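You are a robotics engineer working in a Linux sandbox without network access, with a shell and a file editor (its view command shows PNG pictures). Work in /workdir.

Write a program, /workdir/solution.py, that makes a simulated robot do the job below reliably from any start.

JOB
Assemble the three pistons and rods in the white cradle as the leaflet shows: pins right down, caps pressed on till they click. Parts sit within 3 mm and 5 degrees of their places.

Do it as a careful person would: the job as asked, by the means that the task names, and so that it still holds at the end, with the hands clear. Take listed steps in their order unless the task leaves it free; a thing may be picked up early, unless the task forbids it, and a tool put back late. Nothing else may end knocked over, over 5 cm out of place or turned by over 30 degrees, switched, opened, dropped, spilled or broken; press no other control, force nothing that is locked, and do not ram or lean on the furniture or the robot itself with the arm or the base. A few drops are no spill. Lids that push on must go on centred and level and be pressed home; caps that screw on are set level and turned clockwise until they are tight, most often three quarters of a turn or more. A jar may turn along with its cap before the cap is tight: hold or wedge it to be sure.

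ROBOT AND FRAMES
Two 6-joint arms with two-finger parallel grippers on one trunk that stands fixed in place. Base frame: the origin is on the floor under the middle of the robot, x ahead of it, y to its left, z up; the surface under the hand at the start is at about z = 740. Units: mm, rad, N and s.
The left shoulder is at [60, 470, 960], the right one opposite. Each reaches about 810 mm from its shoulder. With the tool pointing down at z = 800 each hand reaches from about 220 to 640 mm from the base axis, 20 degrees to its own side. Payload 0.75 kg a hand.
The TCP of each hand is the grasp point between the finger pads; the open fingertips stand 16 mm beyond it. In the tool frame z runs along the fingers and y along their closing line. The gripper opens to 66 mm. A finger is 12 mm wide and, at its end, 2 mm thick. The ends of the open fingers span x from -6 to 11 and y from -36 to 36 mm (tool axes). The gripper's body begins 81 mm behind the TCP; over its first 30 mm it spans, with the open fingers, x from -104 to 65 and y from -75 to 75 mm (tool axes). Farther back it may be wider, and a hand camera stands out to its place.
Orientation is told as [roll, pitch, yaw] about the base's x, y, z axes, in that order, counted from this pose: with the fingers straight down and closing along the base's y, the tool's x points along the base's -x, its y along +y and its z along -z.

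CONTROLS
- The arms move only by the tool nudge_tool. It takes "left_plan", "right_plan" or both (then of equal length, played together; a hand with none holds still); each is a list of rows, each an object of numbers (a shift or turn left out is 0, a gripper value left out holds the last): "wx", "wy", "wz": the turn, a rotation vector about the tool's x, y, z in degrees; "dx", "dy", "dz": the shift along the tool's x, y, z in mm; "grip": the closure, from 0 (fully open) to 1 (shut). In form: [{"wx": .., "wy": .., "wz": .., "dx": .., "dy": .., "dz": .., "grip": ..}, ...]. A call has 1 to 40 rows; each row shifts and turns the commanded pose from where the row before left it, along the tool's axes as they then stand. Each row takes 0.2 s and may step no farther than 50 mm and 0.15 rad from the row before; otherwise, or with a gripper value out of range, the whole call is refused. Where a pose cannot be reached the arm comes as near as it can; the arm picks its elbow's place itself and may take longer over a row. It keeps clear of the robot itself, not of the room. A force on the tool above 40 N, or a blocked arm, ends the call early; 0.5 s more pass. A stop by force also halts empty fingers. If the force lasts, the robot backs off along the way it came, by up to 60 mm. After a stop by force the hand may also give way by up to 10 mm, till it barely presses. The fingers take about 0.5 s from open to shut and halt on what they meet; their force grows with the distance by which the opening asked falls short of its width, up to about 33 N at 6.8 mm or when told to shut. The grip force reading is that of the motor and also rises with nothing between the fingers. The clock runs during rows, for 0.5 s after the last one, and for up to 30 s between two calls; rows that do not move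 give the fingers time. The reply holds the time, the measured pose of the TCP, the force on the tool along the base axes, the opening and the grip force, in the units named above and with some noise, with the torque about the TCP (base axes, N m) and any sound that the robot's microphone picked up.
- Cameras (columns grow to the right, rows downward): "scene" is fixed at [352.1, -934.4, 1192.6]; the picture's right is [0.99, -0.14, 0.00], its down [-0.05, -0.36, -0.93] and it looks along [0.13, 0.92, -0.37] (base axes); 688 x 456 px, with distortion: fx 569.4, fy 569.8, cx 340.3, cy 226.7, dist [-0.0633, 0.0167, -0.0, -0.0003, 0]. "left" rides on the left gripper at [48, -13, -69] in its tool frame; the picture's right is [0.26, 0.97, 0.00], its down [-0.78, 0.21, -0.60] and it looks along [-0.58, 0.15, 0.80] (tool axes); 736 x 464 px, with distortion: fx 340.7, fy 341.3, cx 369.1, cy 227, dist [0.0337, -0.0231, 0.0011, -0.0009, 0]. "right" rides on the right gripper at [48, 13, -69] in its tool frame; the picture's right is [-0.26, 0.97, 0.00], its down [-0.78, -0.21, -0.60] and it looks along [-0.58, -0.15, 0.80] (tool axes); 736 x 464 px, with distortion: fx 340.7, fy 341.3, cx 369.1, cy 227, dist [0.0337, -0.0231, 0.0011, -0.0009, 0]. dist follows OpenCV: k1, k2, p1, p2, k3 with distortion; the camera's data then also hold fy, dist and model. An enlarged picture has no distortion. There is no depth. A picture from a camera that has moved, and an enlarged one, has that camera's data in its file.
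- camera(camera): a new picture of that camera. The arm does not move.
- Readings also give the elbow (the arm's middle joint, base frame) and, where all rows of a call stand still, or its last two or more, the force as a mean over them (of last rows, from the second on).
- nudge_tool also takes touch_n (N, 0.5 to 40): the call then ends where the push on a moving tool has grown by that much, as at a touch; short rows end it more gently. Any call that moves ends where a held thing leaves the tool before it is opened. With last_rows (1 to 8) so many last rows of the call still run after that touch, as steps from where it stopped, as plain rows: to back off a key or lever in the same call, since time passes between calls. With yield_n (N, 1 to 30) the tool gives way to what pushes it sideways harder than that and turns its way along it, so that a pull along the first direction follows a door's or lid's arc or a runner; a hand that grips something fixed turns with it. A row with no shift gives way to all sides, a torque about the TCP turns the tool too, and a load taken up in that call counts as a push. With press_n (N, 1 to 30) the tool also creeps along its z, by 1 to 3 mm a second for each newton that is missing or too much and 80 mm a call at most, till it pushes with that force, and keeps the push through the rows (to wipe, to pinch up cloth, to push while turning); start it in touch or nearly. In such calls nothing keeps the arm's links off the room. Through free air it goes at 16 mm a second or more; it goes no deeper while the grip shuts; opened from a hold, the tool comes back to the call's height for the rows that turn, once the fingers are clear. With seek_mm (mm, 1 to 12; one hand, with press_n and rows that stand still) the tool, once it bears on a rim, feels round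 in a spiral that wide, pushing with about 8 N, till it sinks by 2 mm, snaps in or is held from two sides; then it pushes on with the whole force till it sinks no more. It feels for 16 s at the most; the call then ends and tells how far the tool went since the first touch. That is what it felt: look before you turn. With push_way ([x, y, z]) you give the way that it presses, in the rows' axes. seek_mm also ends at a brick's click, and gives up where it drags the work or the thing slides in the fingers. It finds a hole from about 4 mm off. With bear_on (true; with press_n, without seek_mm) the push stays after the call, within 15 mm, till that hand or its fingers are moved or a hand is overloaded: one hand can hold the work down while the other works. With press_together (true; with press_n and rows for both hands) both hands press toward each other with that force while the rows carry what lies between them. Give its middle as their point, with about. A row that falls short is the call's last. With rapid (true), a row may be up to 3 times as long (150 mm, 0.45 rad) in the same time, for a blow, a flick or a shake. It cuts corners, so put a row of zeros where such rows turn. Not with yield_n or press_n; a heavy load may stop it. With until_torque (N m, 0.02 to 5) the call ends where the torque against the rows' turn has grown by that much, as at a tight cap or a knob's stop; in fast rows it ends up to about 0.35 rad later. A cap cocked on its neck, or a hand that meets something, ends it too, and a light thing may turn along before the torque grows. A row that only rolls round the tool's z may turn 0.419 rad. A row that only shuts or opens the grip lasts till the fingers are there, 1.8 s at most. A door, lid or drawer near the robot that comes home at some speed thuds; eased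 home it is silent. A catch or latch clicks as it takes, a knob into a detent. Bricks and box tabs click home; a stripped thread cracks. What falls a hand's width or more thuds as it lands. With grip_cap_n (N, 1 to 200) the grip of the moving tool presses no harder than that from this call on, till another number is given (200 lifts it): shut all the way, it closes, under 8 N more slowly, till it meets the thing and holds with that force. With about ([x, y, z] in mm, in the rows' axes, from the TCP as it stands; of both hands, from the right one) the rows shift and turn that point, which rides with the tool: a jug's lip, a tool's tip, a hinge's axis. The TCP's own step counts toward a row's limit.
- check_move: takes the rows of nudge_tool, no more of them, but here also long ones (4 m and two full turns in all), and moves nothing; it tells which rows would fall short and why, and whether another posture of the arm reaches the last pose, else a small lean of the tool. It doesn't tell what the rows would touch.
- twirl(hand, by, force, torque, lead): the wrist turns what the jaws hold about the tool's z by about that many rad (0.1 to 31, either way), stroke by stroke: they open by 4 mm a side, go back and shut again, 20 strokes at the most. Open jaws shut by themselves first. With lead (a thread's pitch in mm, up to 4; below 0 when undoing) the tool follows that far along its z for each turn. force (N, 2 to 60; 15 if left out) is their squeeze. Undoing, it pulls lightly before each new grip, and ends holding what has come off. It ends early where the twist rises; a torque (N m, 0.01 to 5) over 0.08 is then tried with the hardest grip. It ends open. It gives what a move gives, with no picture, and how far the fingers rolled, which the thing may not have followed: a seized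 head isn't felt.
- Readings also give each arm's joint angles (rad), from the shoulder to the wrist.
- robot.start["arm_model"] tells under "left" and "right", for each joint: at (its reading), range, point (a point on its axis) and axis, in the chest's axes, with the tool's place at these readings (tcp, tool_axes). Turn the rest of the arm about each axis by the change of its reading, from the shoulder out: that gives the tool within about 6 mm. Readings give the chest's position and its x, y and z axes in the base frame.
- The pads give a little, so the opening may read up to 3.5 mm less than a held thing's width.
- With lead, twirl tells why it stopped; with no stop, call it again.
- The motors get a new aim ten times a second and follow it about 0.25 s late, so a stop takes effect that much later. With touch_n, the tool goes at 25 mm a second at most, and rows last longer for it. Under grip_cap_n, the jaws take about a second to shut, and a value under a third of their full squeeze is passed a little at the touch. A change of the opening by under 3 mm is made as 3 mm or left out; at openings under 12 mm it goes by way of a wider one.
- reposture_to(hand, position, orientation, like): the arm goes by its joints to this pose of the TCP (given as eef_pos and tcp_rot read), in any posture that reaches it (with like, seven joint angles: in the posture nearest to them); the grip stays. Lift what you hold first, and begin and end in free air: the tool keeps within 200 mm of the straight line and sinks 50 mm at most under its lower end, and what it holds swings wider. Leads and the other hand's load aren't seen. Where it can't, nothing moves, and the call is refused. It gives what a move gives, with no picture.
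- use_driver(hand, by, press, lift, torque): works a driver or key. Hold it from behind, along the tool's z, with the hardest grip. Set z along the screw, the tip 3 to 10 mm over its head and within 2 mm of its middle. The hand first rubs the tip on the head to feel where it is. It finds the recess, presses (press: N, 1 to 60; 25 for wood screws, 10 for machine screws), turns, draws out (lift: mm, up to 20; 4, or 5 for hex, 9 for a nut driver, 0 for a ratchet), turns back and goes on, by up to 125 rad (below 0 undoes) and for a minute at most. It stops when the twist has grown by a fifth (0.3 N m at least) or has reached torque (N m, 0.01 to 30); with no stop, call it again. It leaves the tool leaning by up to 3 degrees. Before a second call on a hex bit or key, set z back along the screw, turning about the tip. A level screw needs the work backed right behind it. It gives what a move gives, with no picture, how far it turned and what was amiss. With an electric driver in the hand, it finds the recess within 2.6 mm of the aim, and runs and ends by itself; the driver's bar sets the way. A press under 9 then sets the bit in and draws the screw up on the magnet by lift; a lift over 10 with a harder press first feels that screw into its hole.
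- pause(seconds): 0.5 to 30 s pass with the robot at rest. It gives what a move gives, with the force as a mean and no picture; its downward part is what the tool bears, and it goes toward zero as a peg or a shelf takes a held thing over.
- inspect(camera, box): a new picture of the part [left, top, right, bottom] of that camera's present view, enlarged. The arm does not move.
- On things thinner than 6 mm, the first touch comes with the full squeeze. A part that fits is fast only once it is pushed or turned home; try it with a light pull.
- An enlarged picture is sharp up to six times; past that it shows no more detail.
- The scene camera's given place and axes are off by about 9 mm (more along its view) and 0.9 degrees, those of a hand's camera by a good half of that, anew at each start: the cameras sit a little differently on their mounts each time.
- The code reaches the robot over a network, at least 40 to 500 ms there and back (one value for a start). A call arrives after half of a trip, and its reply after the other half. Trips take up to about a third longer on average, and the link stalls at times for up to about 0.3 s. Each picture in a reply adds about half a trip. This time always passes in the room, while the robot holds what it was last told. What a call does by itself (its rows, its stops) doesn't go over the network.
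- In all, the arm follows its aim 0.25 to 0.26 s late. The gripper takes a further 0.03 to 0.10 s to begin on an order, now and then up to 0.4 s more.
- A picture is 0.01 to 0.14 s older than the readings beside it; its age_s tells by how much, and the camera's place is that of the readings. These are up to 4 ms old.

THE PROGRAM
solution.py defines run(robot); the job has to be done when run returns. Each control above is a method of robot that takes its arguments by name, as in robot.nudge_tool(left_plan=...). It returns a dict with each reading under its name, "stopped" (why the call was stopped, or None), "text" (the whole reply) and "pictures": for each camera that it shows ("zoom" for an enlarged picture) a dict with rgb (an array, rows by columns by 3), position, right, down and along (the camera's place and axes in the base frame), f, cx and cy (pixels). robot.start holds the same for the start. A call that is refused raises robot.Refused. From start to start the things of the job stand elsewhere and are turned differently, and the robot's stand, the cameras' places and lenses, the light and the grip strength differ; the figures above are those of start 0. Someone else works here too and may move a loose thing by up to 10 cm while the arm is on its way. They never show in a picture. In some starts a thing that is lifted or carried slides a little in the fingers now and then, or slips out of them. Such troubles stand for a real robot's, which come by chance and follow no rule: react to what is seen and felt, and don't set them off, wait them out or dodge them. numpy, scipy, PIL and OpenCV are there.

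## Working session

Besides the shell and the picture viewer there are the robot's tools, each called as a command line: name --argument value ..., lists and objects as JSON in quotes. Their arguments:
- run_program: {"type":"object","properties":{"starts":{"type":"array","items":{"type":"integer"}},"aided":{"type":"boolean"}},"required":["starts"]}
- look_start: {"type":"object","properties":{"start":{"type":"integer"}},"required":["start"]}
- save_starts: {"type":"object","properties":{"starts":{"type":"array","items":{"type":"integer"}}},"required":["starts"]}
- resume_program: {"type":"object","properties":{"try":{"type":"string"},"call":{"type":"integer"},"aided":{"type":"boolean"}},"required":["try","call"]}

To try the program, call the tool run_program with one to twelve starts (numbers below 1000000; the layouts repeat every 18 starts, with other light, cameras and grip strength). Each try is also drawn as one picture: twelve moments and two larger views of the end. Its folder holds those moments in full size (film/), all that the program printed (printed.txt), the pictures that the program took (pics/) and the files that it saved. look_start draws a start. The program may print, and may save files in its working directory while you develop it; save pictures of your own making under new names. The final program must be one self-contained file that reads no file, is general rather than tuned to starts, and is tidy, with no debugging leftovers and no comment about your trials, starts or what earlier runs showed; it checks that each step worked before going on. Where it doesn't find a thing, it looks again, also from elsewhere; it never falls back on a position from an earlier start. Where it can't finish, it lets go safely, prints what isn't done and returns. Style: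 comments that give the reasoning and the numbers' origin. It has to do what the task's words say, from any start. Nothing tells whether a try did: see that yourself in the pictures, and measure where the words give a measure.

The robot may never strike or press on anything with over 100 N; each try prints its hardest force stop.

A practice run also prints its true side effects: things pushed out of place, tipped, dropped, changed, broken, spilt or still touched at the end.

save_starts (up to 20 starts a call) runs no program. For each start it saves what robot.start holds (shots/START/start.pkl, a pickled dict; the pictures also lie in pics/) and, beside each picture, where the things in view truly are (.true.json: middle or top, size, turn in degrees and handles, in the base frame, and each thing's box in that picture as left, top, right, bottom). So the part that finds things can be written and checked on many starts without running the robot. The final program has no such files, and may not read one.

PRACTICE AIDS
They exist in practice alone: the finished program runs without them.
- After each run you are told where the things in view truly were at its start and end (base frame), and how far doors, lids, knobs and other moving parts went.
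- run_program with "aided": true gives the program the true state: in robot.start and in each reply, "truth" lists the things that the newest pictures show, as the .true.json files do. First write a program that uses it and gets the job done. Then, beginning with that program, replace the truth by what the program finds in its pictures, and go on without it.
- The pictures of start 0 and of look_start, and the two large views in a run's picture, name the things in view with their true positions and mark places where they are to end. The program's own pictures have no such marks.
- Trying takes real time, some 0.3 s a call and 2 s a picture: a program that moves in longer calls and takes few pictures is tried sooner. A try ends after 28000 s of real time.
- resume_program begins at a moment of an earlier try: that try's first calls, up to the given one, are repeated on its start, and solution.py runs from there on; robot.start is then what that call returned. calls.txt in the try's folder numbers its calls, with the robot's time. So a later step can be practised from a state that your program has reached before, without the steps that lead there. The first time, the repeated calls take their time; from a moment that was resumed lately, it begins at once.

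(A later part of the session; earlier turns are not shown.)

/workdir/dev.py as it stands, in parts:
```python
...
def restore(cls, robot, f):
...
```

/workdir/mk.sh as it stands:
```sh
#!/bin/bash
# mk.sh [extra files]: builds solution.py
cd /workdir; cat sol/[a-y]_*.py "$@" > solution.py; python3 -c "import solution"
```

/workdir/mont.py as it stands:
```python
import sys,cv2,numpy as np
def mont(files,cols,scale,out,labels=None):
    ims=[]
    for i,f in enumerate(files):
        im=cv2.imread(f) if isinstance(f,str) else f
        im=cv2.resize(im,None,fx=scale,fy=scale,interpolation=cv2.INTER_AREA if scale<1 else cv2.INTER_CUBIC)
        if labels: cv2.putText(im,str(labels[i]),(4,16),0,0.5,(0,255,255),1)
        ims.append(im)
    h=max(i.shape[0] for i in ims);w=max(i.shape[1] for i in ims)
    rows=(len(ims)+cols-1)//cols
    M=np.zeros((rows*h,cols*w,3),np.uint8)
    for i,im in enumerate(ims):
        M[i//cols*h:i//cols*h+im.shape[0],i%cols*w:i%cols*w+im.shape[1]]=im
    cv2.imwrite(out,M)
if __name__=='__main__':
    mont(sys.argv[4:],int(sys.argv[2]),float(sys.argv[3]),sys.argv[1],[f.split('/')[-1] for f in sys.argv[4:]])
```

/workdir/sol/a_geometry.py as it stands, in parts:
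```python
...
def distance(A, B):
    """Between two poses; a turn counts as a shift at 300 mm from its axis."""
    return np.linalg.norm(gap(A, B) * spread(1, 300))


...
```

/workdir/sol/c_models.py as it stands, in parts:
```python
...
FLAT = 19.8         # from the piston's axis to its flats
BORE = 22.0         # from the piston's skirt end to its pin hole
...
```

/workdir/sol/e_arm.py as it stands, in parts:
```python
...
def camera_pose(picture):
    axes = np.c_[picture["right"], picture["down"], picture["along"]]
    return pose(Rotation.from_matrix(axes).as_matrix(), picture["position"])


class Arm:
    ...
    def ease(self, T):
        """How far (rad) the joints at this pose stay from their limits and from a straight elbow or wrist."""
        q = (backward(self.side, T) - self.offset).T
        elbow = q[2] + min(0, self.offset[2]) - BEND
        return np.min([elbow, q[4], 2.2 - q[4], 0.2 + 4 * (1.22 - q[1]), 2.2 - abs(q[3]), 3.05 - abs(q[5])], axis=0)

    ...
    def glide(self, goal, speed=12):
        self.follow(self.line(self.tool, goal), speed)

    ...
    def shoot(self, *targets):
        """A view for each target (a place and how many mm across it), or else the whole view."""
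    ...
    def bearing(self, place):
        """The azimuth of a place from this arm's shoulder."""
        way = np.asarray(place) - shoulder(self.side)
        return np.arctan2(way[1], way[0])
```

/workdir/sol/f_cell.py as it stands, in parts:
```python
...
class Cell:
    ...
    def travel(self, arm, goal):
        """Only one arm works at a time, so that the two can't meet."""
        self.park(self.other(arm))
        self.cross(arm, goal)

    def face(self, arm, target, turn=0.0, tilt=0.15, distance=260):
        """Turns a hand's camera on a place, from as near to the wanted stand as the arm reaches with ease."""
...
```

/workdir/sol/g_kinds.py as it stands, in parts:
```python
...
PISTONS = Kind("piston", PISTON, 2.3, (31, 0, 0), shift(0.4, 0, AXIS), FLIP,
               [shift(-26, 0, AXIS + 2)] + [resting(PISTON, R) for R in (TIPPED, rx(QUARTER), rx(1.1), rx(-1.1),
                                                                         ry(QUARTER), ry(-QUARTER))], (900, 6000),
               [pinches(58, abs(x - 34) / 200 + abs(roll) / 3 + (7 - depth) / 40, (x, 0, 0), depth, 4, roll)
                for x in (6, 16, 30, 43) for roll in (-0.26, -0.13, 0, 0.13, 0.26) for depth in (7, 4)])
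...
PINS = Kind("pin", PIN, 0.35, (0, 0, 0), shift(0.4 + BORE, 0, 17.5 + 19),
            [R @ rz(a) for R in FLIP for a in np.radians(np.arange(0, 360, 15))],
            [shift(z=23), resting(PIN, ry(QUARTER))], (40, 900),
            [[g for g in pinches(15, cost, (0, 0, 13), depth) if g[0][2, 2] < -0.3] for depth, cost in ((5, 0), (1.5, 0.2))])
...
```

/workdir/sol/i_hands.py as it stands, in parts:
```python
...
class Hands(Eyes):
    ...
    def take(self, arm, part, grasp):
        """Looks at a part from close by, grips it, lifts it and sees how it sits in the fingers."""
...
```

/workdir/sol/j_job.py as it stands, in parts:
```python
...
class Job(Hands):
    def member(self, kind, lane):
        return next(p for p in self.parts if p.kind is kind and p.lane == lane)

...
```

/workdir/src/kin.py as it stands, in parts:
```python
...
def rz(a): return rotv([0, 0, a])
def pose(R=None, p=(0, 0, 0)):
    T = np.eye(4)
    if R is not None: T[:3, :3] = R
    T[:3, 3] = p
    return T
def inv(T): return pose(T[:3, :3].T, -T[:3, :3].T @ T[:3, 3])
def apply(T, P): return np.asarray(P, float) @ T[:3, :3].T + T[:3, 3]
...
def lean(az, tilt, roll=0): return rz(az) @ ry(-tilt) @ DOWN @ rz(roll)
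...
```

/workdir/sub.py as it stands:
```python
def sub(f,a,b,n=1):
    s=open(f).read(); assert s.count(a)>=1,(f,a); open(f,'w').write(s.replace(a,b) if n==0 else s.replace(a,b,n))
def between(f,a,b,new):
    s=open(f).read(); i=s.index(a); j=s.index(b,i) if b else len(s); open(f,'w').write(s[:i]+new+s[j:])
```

resume_program --try "030_start0" --call 434

```text
start 0: the program crashed; ended at 626 s after 96 calls; force stops 0; side effects: pr rod is still touched; pr cap is still touched; picture: runs/031_start0/film.png
truly, at the start (base frame, mm): piston middle [571.0, 422.0, 779.0], turned -83.0 degrees; connecting rod middle [641.0, -169.0, 748.0], turned -83.0 degrees; gudgeon pin middle [445.0, 344.0, 763.0], turned -83.0 degrees; piston middle [582.0, 332.0, 779.0], turned -83.0 degrees; connecting rod middle [696.0, -252.0, 748.0], turned -97.0 degrees; gudgeon pin middle [451.0, 296.0, 763.0], turned -83.0 degrees; piston middle [593.0, 243.0, 779.0], turned -83.0 degrees; connecting rod middle [640.0, -374.0, 748.0], turned -62.0 degrees; gudgeon pin middle [457.0, 249.0, 763.0], turned -83.0 degrees; big-end cap middle [388.0, -166.0, 748.0], turned -94.0 degrees; big-end cap middle [579.0, -249.0, 748.0], turned -90.0 degrees; big-end cap middle [518.0, -374.0, 748.0], turned -107.0 degrees
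truly, at the end (base frame, mm): piston middle [649.0, -53.0, 779.0], turned -83.0 degrees; connecting rod middle [567.0, 119.0, 780.0], turned -84.0 degrees; gudgeon pin middle [445.0, 344.0, 763.0], turned -83.0 degrees; piston middle [628.0, 126.0, 779.0], turned -83.0 degrees; connecting rod middle [587.0, -61.0, 778.0], turned -83.0 degrees; gudgeon pin middle [451.0, 296.0, 763.0], turned -83.0 degrees; piston middle [637.0, 37.0, 779.0], turned -84.0 degrees; connecting rod middle [640.0, -374.0, 748.0], turned -62.0 degrees; big-end cap middle [509.0, 113.0, 780.0], turned -84.0 degrees; big-end cap middle [579.0, -249.0, 748.0], turned -90.0 degrees; big-end cap middle [518.0, -374.0, 748.0], turned -107.0 degrees; leaflet middle [811.0, 43.0, 873.0], turned -81.0 degrees
  TEXT 525 ['heard: snap']
STOP 529 stopped in row 1 (left hand): the arm was blocked (hand on something outside); the commanded pose is now the measured one
  TEXT 529 ['stops so far: 1', 'stopped in row 1 (left hand): the arm was blocked (hand on something outside); the commanded pose is now the measured one']
  TEXT 530 ['stops so far: 1']
Traceback (most recent call last):
  File "solution.py", line 1573, in run
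    cell.install(kind,lane)
    ~~~~~~~~~~~~^^^^^^^^^^^
  File "solution.py", line 1485, in install
    skill(arm, lane, goal[2, 3] - self.home(kind, lane)[2, 3])
    ~~~~~^^^^^^^^^^^^^^^^^^^^^^^^^^^^^^^^^^^^^^^^^^^^^^^^^^^^^
  File "solution.py", line 1462, in press_cap
    arm.press(self.home(CAPS, lane)[:3, 0], arm.hold[:3, 3], 30)
    ~~~~~~~~~^^^^^^^^^^^^^^^^^^^^^^^^^^^^^^^^^^^^^^^^^^^^^^^^^^^
  File "solution.py", line 797, in press
    self.send([self.neutral(q) + lead + np.clip(lead / 0.005, -1, 1) * self.friction])
    ~~~~~~~~~^^^^^^^^^^^^^^^^^^^^^^^^^^^^^^^^^^^^^^^^^^^^^^^^^^^^^^^^^^^^^^^^^^^^^^^^^
  File "solution.py", line 696, in send
    raise Trouble(f"the {self.name} arm was stopped: {stopped}")
<run_path>.Trouble: the left arm was stopped: stopped in row 1 (left hand): the arm was blocked (hand on something outside); the commanded pose is now the measured one
```

```bash
cd /workdir; cat runs/031_start0/log.txt | grep -v ' rec \|look cradle\|checkp' | cut -c1-230
```

```text
[439] look pin share 0.83 shown 295 [618.4 120.6 779.6] [ 0.  -0.2  6.4] moved [-0.08 -0.12 -0.42  0.13 -0.05  0.  ] sd [0.26 0.21 0.46 0.48 0.49 0.57]
[439] look piston share 0.81 shown 2738 [596.5 118.3 779.1] [-0.1 -0.1  6.2] moved [-0.06 -0.04  0.    0.03  0.04  0.02] sd [0.18 0.13 0.21 0.23 0.2  0.2 ]
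[439] PIN [22.  -0.1  0.4] [ 0.1 -0.1  0.2]
[440] ease 0.5353890420977441
[443]   creep [ 1.24 -0.   -2.07] [ 2.51 -0.57 -5.32] 1.0
[444]   creep [ 1.27 -0.   -3.24] [ 1.25 -0.49 -1.42] 0.4
[445]   creep [ 0.88 -0.34 -0.99] [ 0.35 -0.19 -0.82] 0.8
[446] press 2.5 gone [-0.61  0.21 -1.3 ] F [-0.9, 0.3, 5.9] [-0.08, -0.1, 0.05] dq [ 0.42 -6.43  4.13 -3.58  2.85  0.06] tau [ 0.09 -3.87 -2.15  0.06 -0.64  0.05] 
[447] press 5.0 gone [-0.71  0.21 -1.4 ] F [3.8, -2.4, 7.3] [0.02, -0.03, -0.04] dq [ 0.32  1.99  9.13 -3.6   8.44 -0.12] tau [ 0.08 -5.45 -4.13 -0.03 -1.58 -0.05] 
[448] press 7.5 gone [-0.83  0.45 -1.5 ] F [-0.7, 0.2, 9.4] [-0.19, -0.23, -0.02] dq [ 0.62  7.93 14.47 -4.41 13.18  4.01] tau [ 0.15 -6.37 -3.73  0.06 -1.24  0.01] 
[449] press 10.0 gone [-1.1   0.48 -1.6 ] F [0.8, -0.3, 11.1] [-0.18, -0.32, 0.02] dq [  1.74  14.35  18.51 -11.71  19.53   6.91] tau [-0.13 -7.77 -4.9  -0.   -1.76  0.01] 
[450] press 12.5 gone [-1.1   0.63 -1.69] F [6.5, -3.7, 13.5] [-0.2, -0.31, -0.01] dq [-0.58 20.88 21.79  2.12 28.03 -1.1 ] tau [ -0.15 -10.3   -7.73  -0.01  -3.12  -0.  ] 
[451] press 15.0 gone [-1.67  0.99 -1.79] F [5.8, -3.8, 16.1] [-0.23, -0.33, 0.01] dq [ 0.6  28.43 23.97 -4.62 34.15  3.86] tau [  0.13 -11.95  -8.61   0.07  -3.35   0.02] 
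[458] look pin share 0.57 shown 325 [617.8 120.9 780.2] [ 0.3 -0.1  6.5] moved [-0.03 -0.09  1.15  0.13 -0.03  0.  ] sd [0.26 0.21 0.47 0.51 0.51 0.57]
[458] look piston share 0.80 shown 2716 [595.4 119.1 778.5] [ 0.1 -0.   6.4] moved [-0.5   0.46 -0.12 -0.   -0.01  0.1 ] sd [0.18 0.14 0.21 0.23 0.2  0.2 ]
[458] PIN [22.4 -0.7  1.7] [ 0.2 -0.1  0.1]
[458] plan cap 1 0.7 right x -7 z  2 lean 20 roll  0 [-134.6   -0.    36.4] [0. 0. 0.]
[461] look cap share 0.85 shown 356 [ 390.8 -168.5  747.5] [ 0.  -0.  -4.8] moved [-0.31  0.86 -0.63  0.04 -0.03 -1.8 ] sd [0.23 0.11 0.4  0.57 0.48 0.6 ]
[464]   creep [ 0.   -0.   -2.46] [ 2.66 -1.86 -6.76] -0.5
[465]   creep [ 1.56 -0.98 -1.84] [ 2.14 -0.51 -4.66] -0.6
[466]   creep [ 1.59 -0.   -2.2 ] [ 0.73 -0.5  -2.27] -0.7
[467]   creep [ 0.   -0.   -1.59] [ 0.02 -0.63 -0.97] -0.6
[467] at grasp [ 0.45 -0.45 -0.97] [ 0.06  0.37 -1.06 -0.16  0.23 -0.04]
[468] shut 54.2 [-0.89  0.22 -0.95 -0.05  0.1   0.23]
[470] look cap share 0.68 shown 339 [ 392.5 -169.1  785.7] [-0.4  2.7 -5.7] moved [-0.57 -0.1  -0.63 -0.81  2.5  -0.45] sd [0.32 0.18 0.41 0.79 0.52 0.91]
[470] hold [-8.3 -0.2 18.3] [ 179.1   22.5 -179.9]
[473] look cap share 0.58 shown 675 [469.5  11.4 795.4] [-1.4 -0.   5.7] moved [-0.07 -0.2  -0.73 -0.77 -0.54 -0.44] sd [0.24 0.17 0.33 0.53 0.5  0.61]
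[473] hold [-8.5 -0.6 18.9] [ 178.3   21.9 -179.5]
[475]   creep [ 1.15  0.57 -1.97] [ 3.76  2.22 -4.9 ] -0.6
[476]   creep [ 1.46  1.09 -0.  ] [ 2.92  1.91 -5.28] 0.2
[477]   creep [ 1.77  1.34 -3.31] [ 1.17 -0.46 -2.17] 0.1
[478]   creep [ 0.82 -0.   -1.52] [-0.54 -0.4  -2.34] 1.1
[479]   creep [-0.   -0.   -1.64] [-1.24 -0.38 -2.31] 2.1
[480]   creep [-0.   -0.   -1.62] [-2.31 -0.71 -2.26] 2.9
[481]   creep [-0.   -0.   -1.58] [-2.35 -0.79 -2.15] 4.1
[482]   creep [-0.   -0.   -1.51] [-2.49 -0.74 -2.05] 5.2
[483]   creep [-0.   -0.   -1.44] [-2.57 -0.81 -2.04] 6.3
[484]   creep [-1.8  -0.   -1.43] [-3.51 -0.52 -2.3 ] 6.5
[484] lowered [ 2.19  2.83  1.71  0.35 -0.59  0.22]
[488] look cap share 0.79 shown 698 [473.2  16.  777.4] [-0.2 -0.8  6.6] moved [ 2.63  1.15  0.14 -0.19 -0.75  0.09] sd [0.23 0.14 0.36 0.6  0.48 0.59]
[488] plan cap 1 1.08 left x -7 z -2 lean155 roll  0 [-81.4  89.2  36.4] [-0.   0.1 -0.9]
[493] look cap share 0.78 shown 679 [472.9  16.  777.3] [179.8  -0.5   7. ] moved [-0.43  0.13  0.16  0.08 -0.32 -0.36] sd [0.15 0.14 0.49 0.57 0.64 0.25]
[496]   creep [ 1.7   0.78 -1.47] [ 2.71  1.69 -4.62] 0.6
[497]   creep [ 1.01  0.91 -3.16] [ 1.61  0.7  -1.4 ] 0.5
[498]   creep [ 1.13  0.49 -0.98] [ 0.03 -0.74 -0.22] -0.3
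[498] at grasp [-0.54 -0.51 -0.22] [ 0.72 -0.4   0.04  0.08 -0.31 -0.18]
[499] shut 54.2 [ 0.59 -0.11 -0.02  0.11 -0.42 -0.23]
[502] look cap share 0.80 shown 609 [474.3  15.9 815. ] [179.3   0.6   7.3] moved [-0.92  0.13 -0.07 -0.18 -0.58  0.03] sd [0.41 0.18 0.39 0.66 0.55 0.28]
[502] hold [-16.7   0.  -14. ] [ 0.1 25.6  0. ]
[505] look cap share 0.80 shown 609 [485.9 108.1 798.1] [180.   -0.    5.4] moved [ 0.09 -0.21 -0.04 -0.04  0.1   0.1 ] sd [0.22 0.14 0.39 0.67 0.57 0.26]
[505] look rod share 0.67 shown 628 [514.5 108.8 778. ] [ 0.1 -0.2  5.6] moved [-0.82 -0.46 -0.03  0.01  0.01  0.04] sd [0.23 0.12 0.18 0.17 0.17 0.26]
[505] hold [-16.7   0.1 -13.9] [ 0.2 25.6 -0. ]
[507]   creep [ 1.08 -0.61 -2.22] [ 4.1  -1.97 -5.59] -0.5
[508]   creep [ 1.93 -0.76 -0.  ] [ 1.84 -0.96 -5.49] -0.8
[509]   creep [ 0.   -0.   -3.27] [ 2.   -1.3  -2.11] -0.8
[510]   creep [ 1.4  -0.91 -1.48] [-0.04 -0.34 -1.4 ] -0.4
[511]   creep [-0.   -0.   -0.98] [ 0.13 -0.23 -0.8 ] -0.0
[511] lowered [ 0.08 -0.19 -0.28  0.06 -0.11  0.38]
[513] look cap share 0.78 shown 612 [484.7 105.8 778.1] [-179.9    0.     5.3] moved [ 0.04  0.09 -0.09  0.05 -0.08 -0.03] sd [0.2  0.12 0.28 0.44 0.49 0.26]
[513] look rod share 0.72 shown 479 [514.1 108.6 778. ] [ 0.1 -0.1  5.7] moved [-0.33  0.03 -0.02 -0.01  0.01  0.11] sd [0.21 0.12 0.18 0.17 0.16 0.23]
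[514]   creep [2.59 7.47 0.  ] [ 2.84  3.4  -0.12] 4.1
[515]   creep [ 1.99  2.38 -0.  ] [0.12 0.63 0.1 ] 3.3
[515] cap [-22.5  -0.3  -0. ] [179.9  -0.1  -0.5]
[516]   creep [2.52 2.79 0.  ] [12.81 14.24  0.12] 0.4
[517]   creep [2.74 3.08 0.  ] [ 9.28 10.55  0.03] -0.6
[518]   creep [1.72 2.18 0.  ] [7.15 7.99 0.03] -1.2
[519]   creep [2.12 2.41 0.  ] [ 5.08  5.82 -0.06] -1.0
[520]   creep [ 2.56  3.03 -0.  ] [ 2.58  2.77 -0.05] -0.9
[521]   creep [ 1.81  1.94 -0.  ] [1.4  1.57 0.18] 0.0
[522]   creep [0.98 1.1  0.  ] [1.35 1.08 0.1 ] 1.1
[523]   creep [0.94 0.76 0.  ] [0.37 0.38 0.2 ] 1.1
[523] cap [-0.5  0.  -0.2] [-180.     0.1   -0.5]
[524] press 2.5 gone [0.83 0.27 0.43] F [-6.1, -1.2, -1.5] [-0.15, 0.23, 0.2] dq [-27.21 -28.93 -11.66 -30.24  -9.46   4.  ] tau [2.53 1.47 1.65 1.19 0.39 0.24] 
[525] press 5.0 gone [1.98 1.81 0.19] F [-6.9, -8.5, -0.5] [0.05, 0.37, 0.41] dq [-50.68 -31.48 -25.27 -41.91  -9.72  -5.47] tau [ 5.84  0.36  0.01  1.74 -0.6   0.33] 
[526] press 7.5 gone [2.12 2.17 0.33] F [-21.8, 4.9, -0.1] [-0.4, 0.29, 0.4] dq [-75.72 -33.41 -33.29 -63.06 -14.63  -2.24] tau [5.26 3.09 6.22 2.82 2.58 0.52] 
[527] press 10.0 gone [3.02 1.89 1.86] F [-25.5, 1.2, -0.2] [-0.35, 0.42, 0.45] dq [-102.55  -37.43  -35.67  -70.62  -21.93   -9.38] tau [8.18 3.22 6.29 3.56 2.26 0.54] 
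[528] press 12.5 gone [3.51 2.21 2.47] F [-31.7, -0.4, 1.0] [-0.36, 0.42, 0.65] dq [-127.73  -39.58  -41.24  -87.81  -27.98  -13.27] tau [10.91  3.04  6.94  4.41  2.45  0.72] 
```

```bash
cd /workdir
ls runs/00[1-8]*/pics/*zoom*.png | head -60 | tr '\n' ' '; ls *.png *.jpg /tmp/*.png /tmp/*.jpg 2>/dev/null | tr '\n' ' '
```

```text
/tmp/dim_cap.jpg /tmp/dim_cradle.jpg /tmp/dim_pin.jpg /tmp/dim_piston.jpg /tmp/dim_rod.jpg /tmp/m.jpg /tmp/m1.jpg ls: cannot access 'runs/00[1-8]*/pics/*zoom*.png': No such file or directory
```

```bash
cd /workdir && cat > exp.py <<'E'
def run(robot):
    cell=restore(Job,robot,'/workdir/runs/030_start0/ck_0434_pin1.pkl')
    arm=cell.arms[1]; L=cell.leaflet.pose
    cell.travel(arm,pose(lean(0.12,0.25),(500,-10,1000)))
    for i,(x,y) in enumerate(((200,-130),(200,-30),(70,110),(70,-60))):
        v=arm.shoot((apply(L,(x,y,0)),130)).views[0]; cv2.imwrite(f'leaf{i}.png',v.rgb[::-1,::-1,::-1].astype(np.uint8))
    pin=cell.member(PINS,1); cell.face(cell.arms[0],pin.middle,0,0.7,150)
    v=cell.arms[0].shoot((pin.middle+(0,0,5),40)).views[0]; cv2.imwrite(f'leaf4.png',v.rgb[::-1,::-1,::-1].astype(np.uint8))
    p=cell.member(PISTONS,0); top=apply(p.pose,(BORE,0,FLAT)); arm=cell.arms[0]
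    R=lean(arm.bearing(top),0.75)@rz(np.pi); T=pose(R,top+(0,0,130)-R@arm.mount[:3,3]); print(arm.ease(T)); cell.travel(arm,T)
    v=arm.shoot((top,40)).views[0]; cv2.imwrite(f'leaf5.png',(255*(v.rgb[...,::-1]/255)**0.5).astype(np.uint8))
E
./mk.sh dev.py exp.py
```

```text
(no output)
```

resume_program --try "030_start0" --call 434

```text
start 0: the program ran to its end; ended at 545 s after 13 calls; force stops 0; side effects: none; picture: runs/032_start0/film.png
truly, at the start (base frame, mm): piston middle [571.0, 422.0, 779.0], turned -83.0 degrees; connecting rod middle [641.0, -169.0, 748.0], turned -83.0 degrees; gudgeon pin middle [445.0, 344.0, 763.0], turned -83.0 degrees; piston middle [582.0, 332.0, 779.0], turned -83.0 degrees; connecting rod middle [696.0, -252.0, 748.0], turned -97.0 degrees; gudgeon pin middle [451.0, 296.0, 763.0], turned -83.0 degrees; piston middle [593.0, 243.0, 779.0], turned -83.0 degrees; connecting rod middle [640.0, -374.0, 748.0], turned -62.0 degrees; gudgeon pin middle [457.0, 249.0, 763.0], turned -83.0 degrees; big-end cap middle [388.0, -166.0, 748.0], turned -94.0 degrees; big-end cap middle [579.0, -249.0, 748.0], turned -90.0 degrees; big-end cap middle [518.0, -374.0, 748.0], turned -107.0 degrees
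truly, at the end (base frame, mm): piston middle [649.0, -53.0, 779.0], turned -83.0 degrees; connecting rod middle [567.0, 118.0, 778.0], turned -83.0 degrees; gudgeon pin middle [445.0, 344.0, 763.0], turned -83.0 degrees; piston middle [628.0, 126.0, 779.0], turned -83.0 degrees; connecting rod middle [587.0, -61.0, 778.0], turned -83.0 degrees; gudgeon pin middle [451.0, 296.0, 763.0], turned -83.0 degrees; piston middle [637.0, 37.0, 779.0], turned -84.0 degrees; connecting rod middle [640.0, -374.0, 748.0], turned -62.0 degrees; gudgeon pin middle [624.0, 125.0, 780.0], turned 28.0 degrees; big-end cap middle [388.0, -166.0, 748.0], turned -94.0 degrees; big-end cap middle [579.0, -249.0, 748.0], turned -90.0 degrees; big-end cap middle [518.0, -374.0, 748.0], turned -107.0 degrees; leaflet middle [811.0, 43.0, 873.0], turned -81.0 degrees
-0.06830297490332216
```

```bash
cd /workdir && python3 mont.py /tmp/m.jpg 2 0.95 runs/032_start0/leaf*.png
```

```text
(no output)
```

View /tmp/m.jpg

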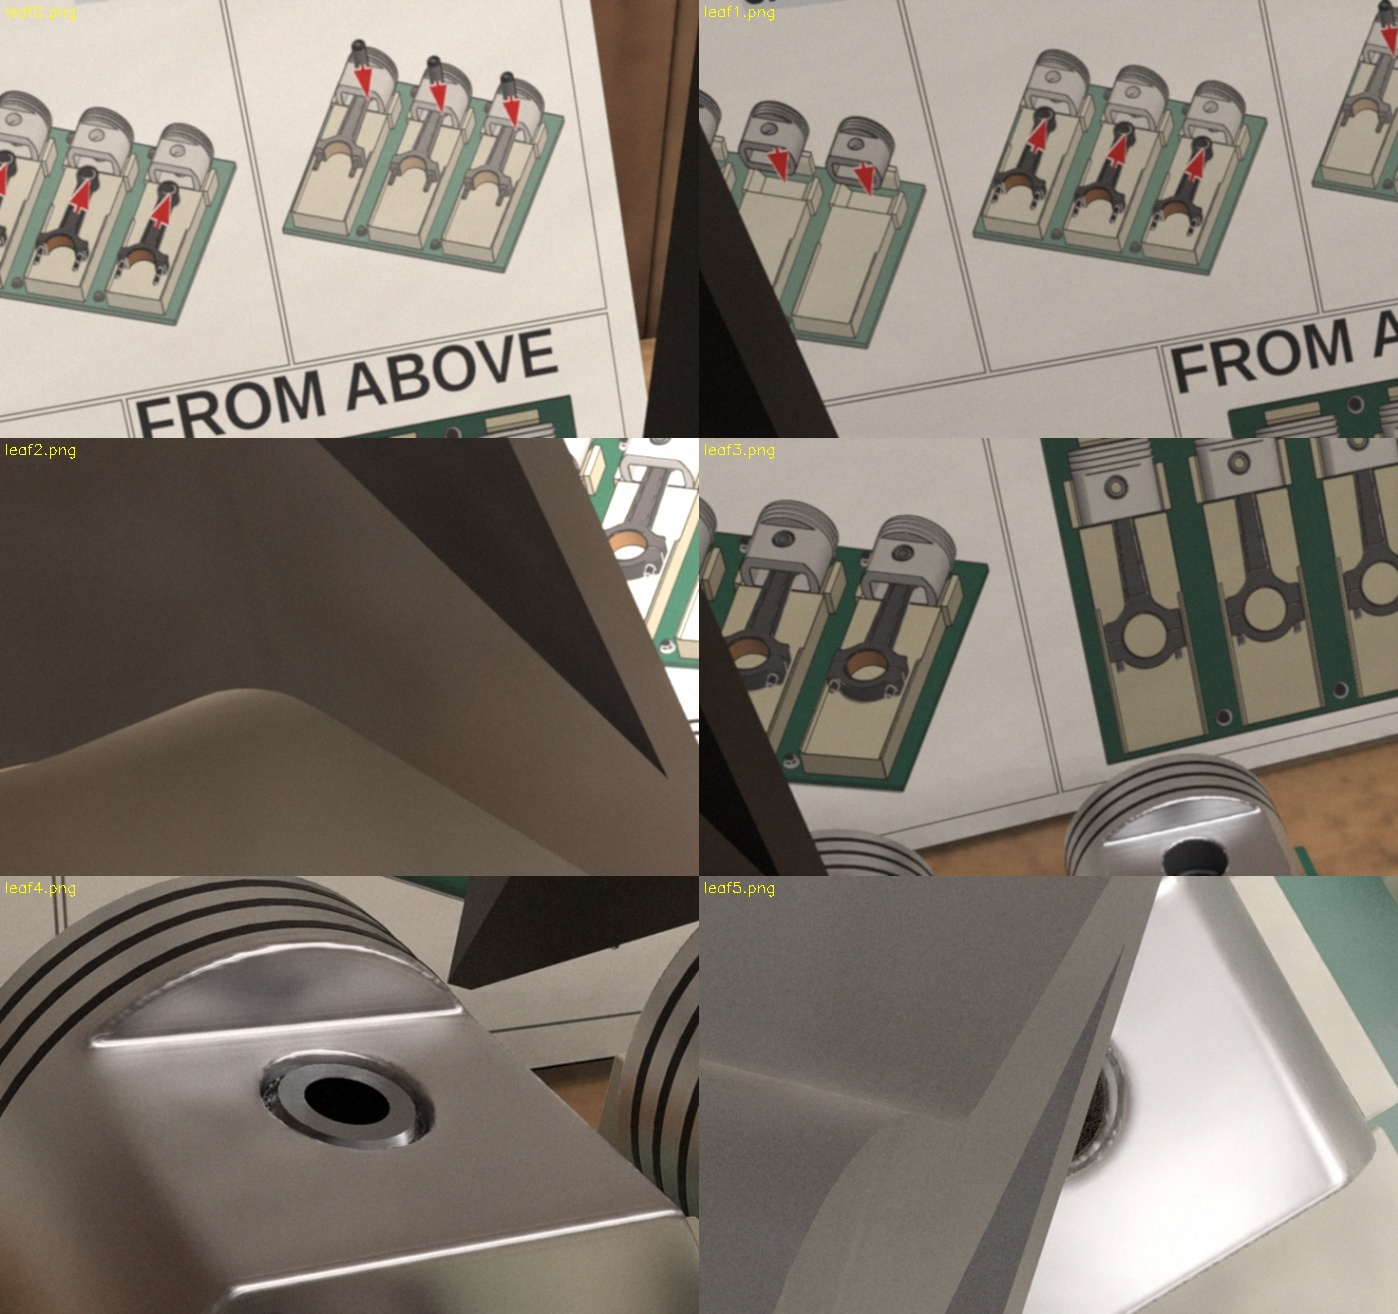

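```bash
cd /workdir && cat > exp.py <<'E'
def run(robot):
    cell=restore(Job,robot,'/workdir/runs/023_start0/ck_0069_survey.pkl'); arm=cell.arms[0]
    p=[p for p in cell.parts if p.kind is PISTONS][1]; top=apply(p.pose,(BORE,0,FLAT))
    def save(a,place,size,i):
        v=a.shoot((place,size)).views[0]; cv2.imwrite(f'leaf{i}.png',(255*(v.rgb[...,::-1]/255)**0.5).astype(np.uint8))
    R=lean(arm.bearing(top),0.3)@rz(2.6); T=pose(R,top+(0,0,130)-R@arm.mount[:3,3]); print(arm.ease(T)); cell.travel(arm,T); save(arm,top,30,0)
    G=min(PISTONS.grasps,key=lambda g:distance(g[0],pose(lean(0,0.3),(45,0,10))))
    cell.take(arm,p,G)
    T=pose(lean(-1.0,0.6),(420,150,900)); cell.travel(arm,T)
    for i,(az,t,r) in enumerate(((-1.4,1.5,0),)):
        T=pose(lean(az,t)@rz(r),(420,100,900)); print(arm.ease(T)); arm.glide(T,20)
        c=robot.start['pictures'].get('scene') or robot.camera(camera='scene')['pictures']['scene']; P=apply(inv(camera_pose(c)),p.middle); u=c['f']*P[:2]/P[2]+(c['cx'],c['cy'])
        z=robot.inspect(camera='scene',box=[int(v) for v in (*(u-(57,38)),*(u+(57,38)))])['pictures']['zoom']['rgb']; cv2.imwrite(f'leaf{i+1}.png',(255*(z[...,::-1]/255)**0.7).astype(np.uint8))
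E
./mk.sh dev.py exp.py
```

```text
(no output)
```

resume_program --try "023_start0" --call 69

```text
start 0: the program ran to its end; ended at 143 s after 16 calls; force stops 0; side effects: pr piston is still touched; picture: runs/033_start0/film.png
truly, at the start (base frame, mm): piston middle [571.0, 422.0, 779.0], turned -83.0 degrees; connecting rod middle [641.0, -169.0, 748.0], turned -83.0 degrees; gudgeon pin middle [445.0, 344.0, 763.0], turned -83.0 degrees; piston middle [582.0, 332.0, 779.0], turned -83.0 degrees; connecting rod middle [696.0, -252.0, 748.0], turned -97.0 degrees; gudgeon pin middle [451.0, 296.0, 763.0], turned -83.0 degrees; piston middle [593.0, 243.0, 779.0], turned -83.0 degrees; connecting rod middle [640.0, -374.0, 748.0], turned -62.0 degrees; gudgeon pin middle [457.0, 249.0, 763.0], turned -83.0 degrees; big-end cap middle [388.0, -166.0, 748.0], turned -94.0 degrees; big-end cap middle [579.0, -249.0, 748.0], turned -90.0 degrees; big-end cap middle [518.0, -374.0, 748.0], turned -107.0 degrees
truly, at the end (base frame, mm): piston middle [429.0, 99.0, 881.0], turned -169.0 degrees; connecting rod middle [641.0, -169.0, 748.0], turned -83.0 degrees; gudgeon pin middle [445.0, 344.0, 763.0], turned -83.0 degrees; piston middle [582.0, 332.0, 779.0], turned -83.0 degrees; connecting rod middle [696.0, -252.0, 748.0], turned -97.0 degrees; gudgeon pin middle [451.0, 296.0, 763.0], turned -83.0 degrees; piston middle [593.0, 243.0, 779.0], turned -83.0 degrees; connecting rod middle [640.0, -374.0, 748.0], turned -62.0 degrees; gudgeon pin middle [457.0, 249.0, 763.0], turned -83.0 degrees; big-end cap middle [388.0, -166.0, 748.0], turned -94.0 degrees; big-end cap middle [579.0, -249.0, 748.0], turned -90.0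 degrees; big-end cap middle [518.0, -374.0, 748.0], turned -107.0 degrees; leaflet middle [811.0, 43.0, 873.0], turned -81.0 degrees
0.5486305362817321
0.0667653279273761
```

```bash
cd /workdir && python3 mont.py /tmp/m.jpg 2 0.95 runs/033_start0/leaf*.png
```

```text
(no output)
```

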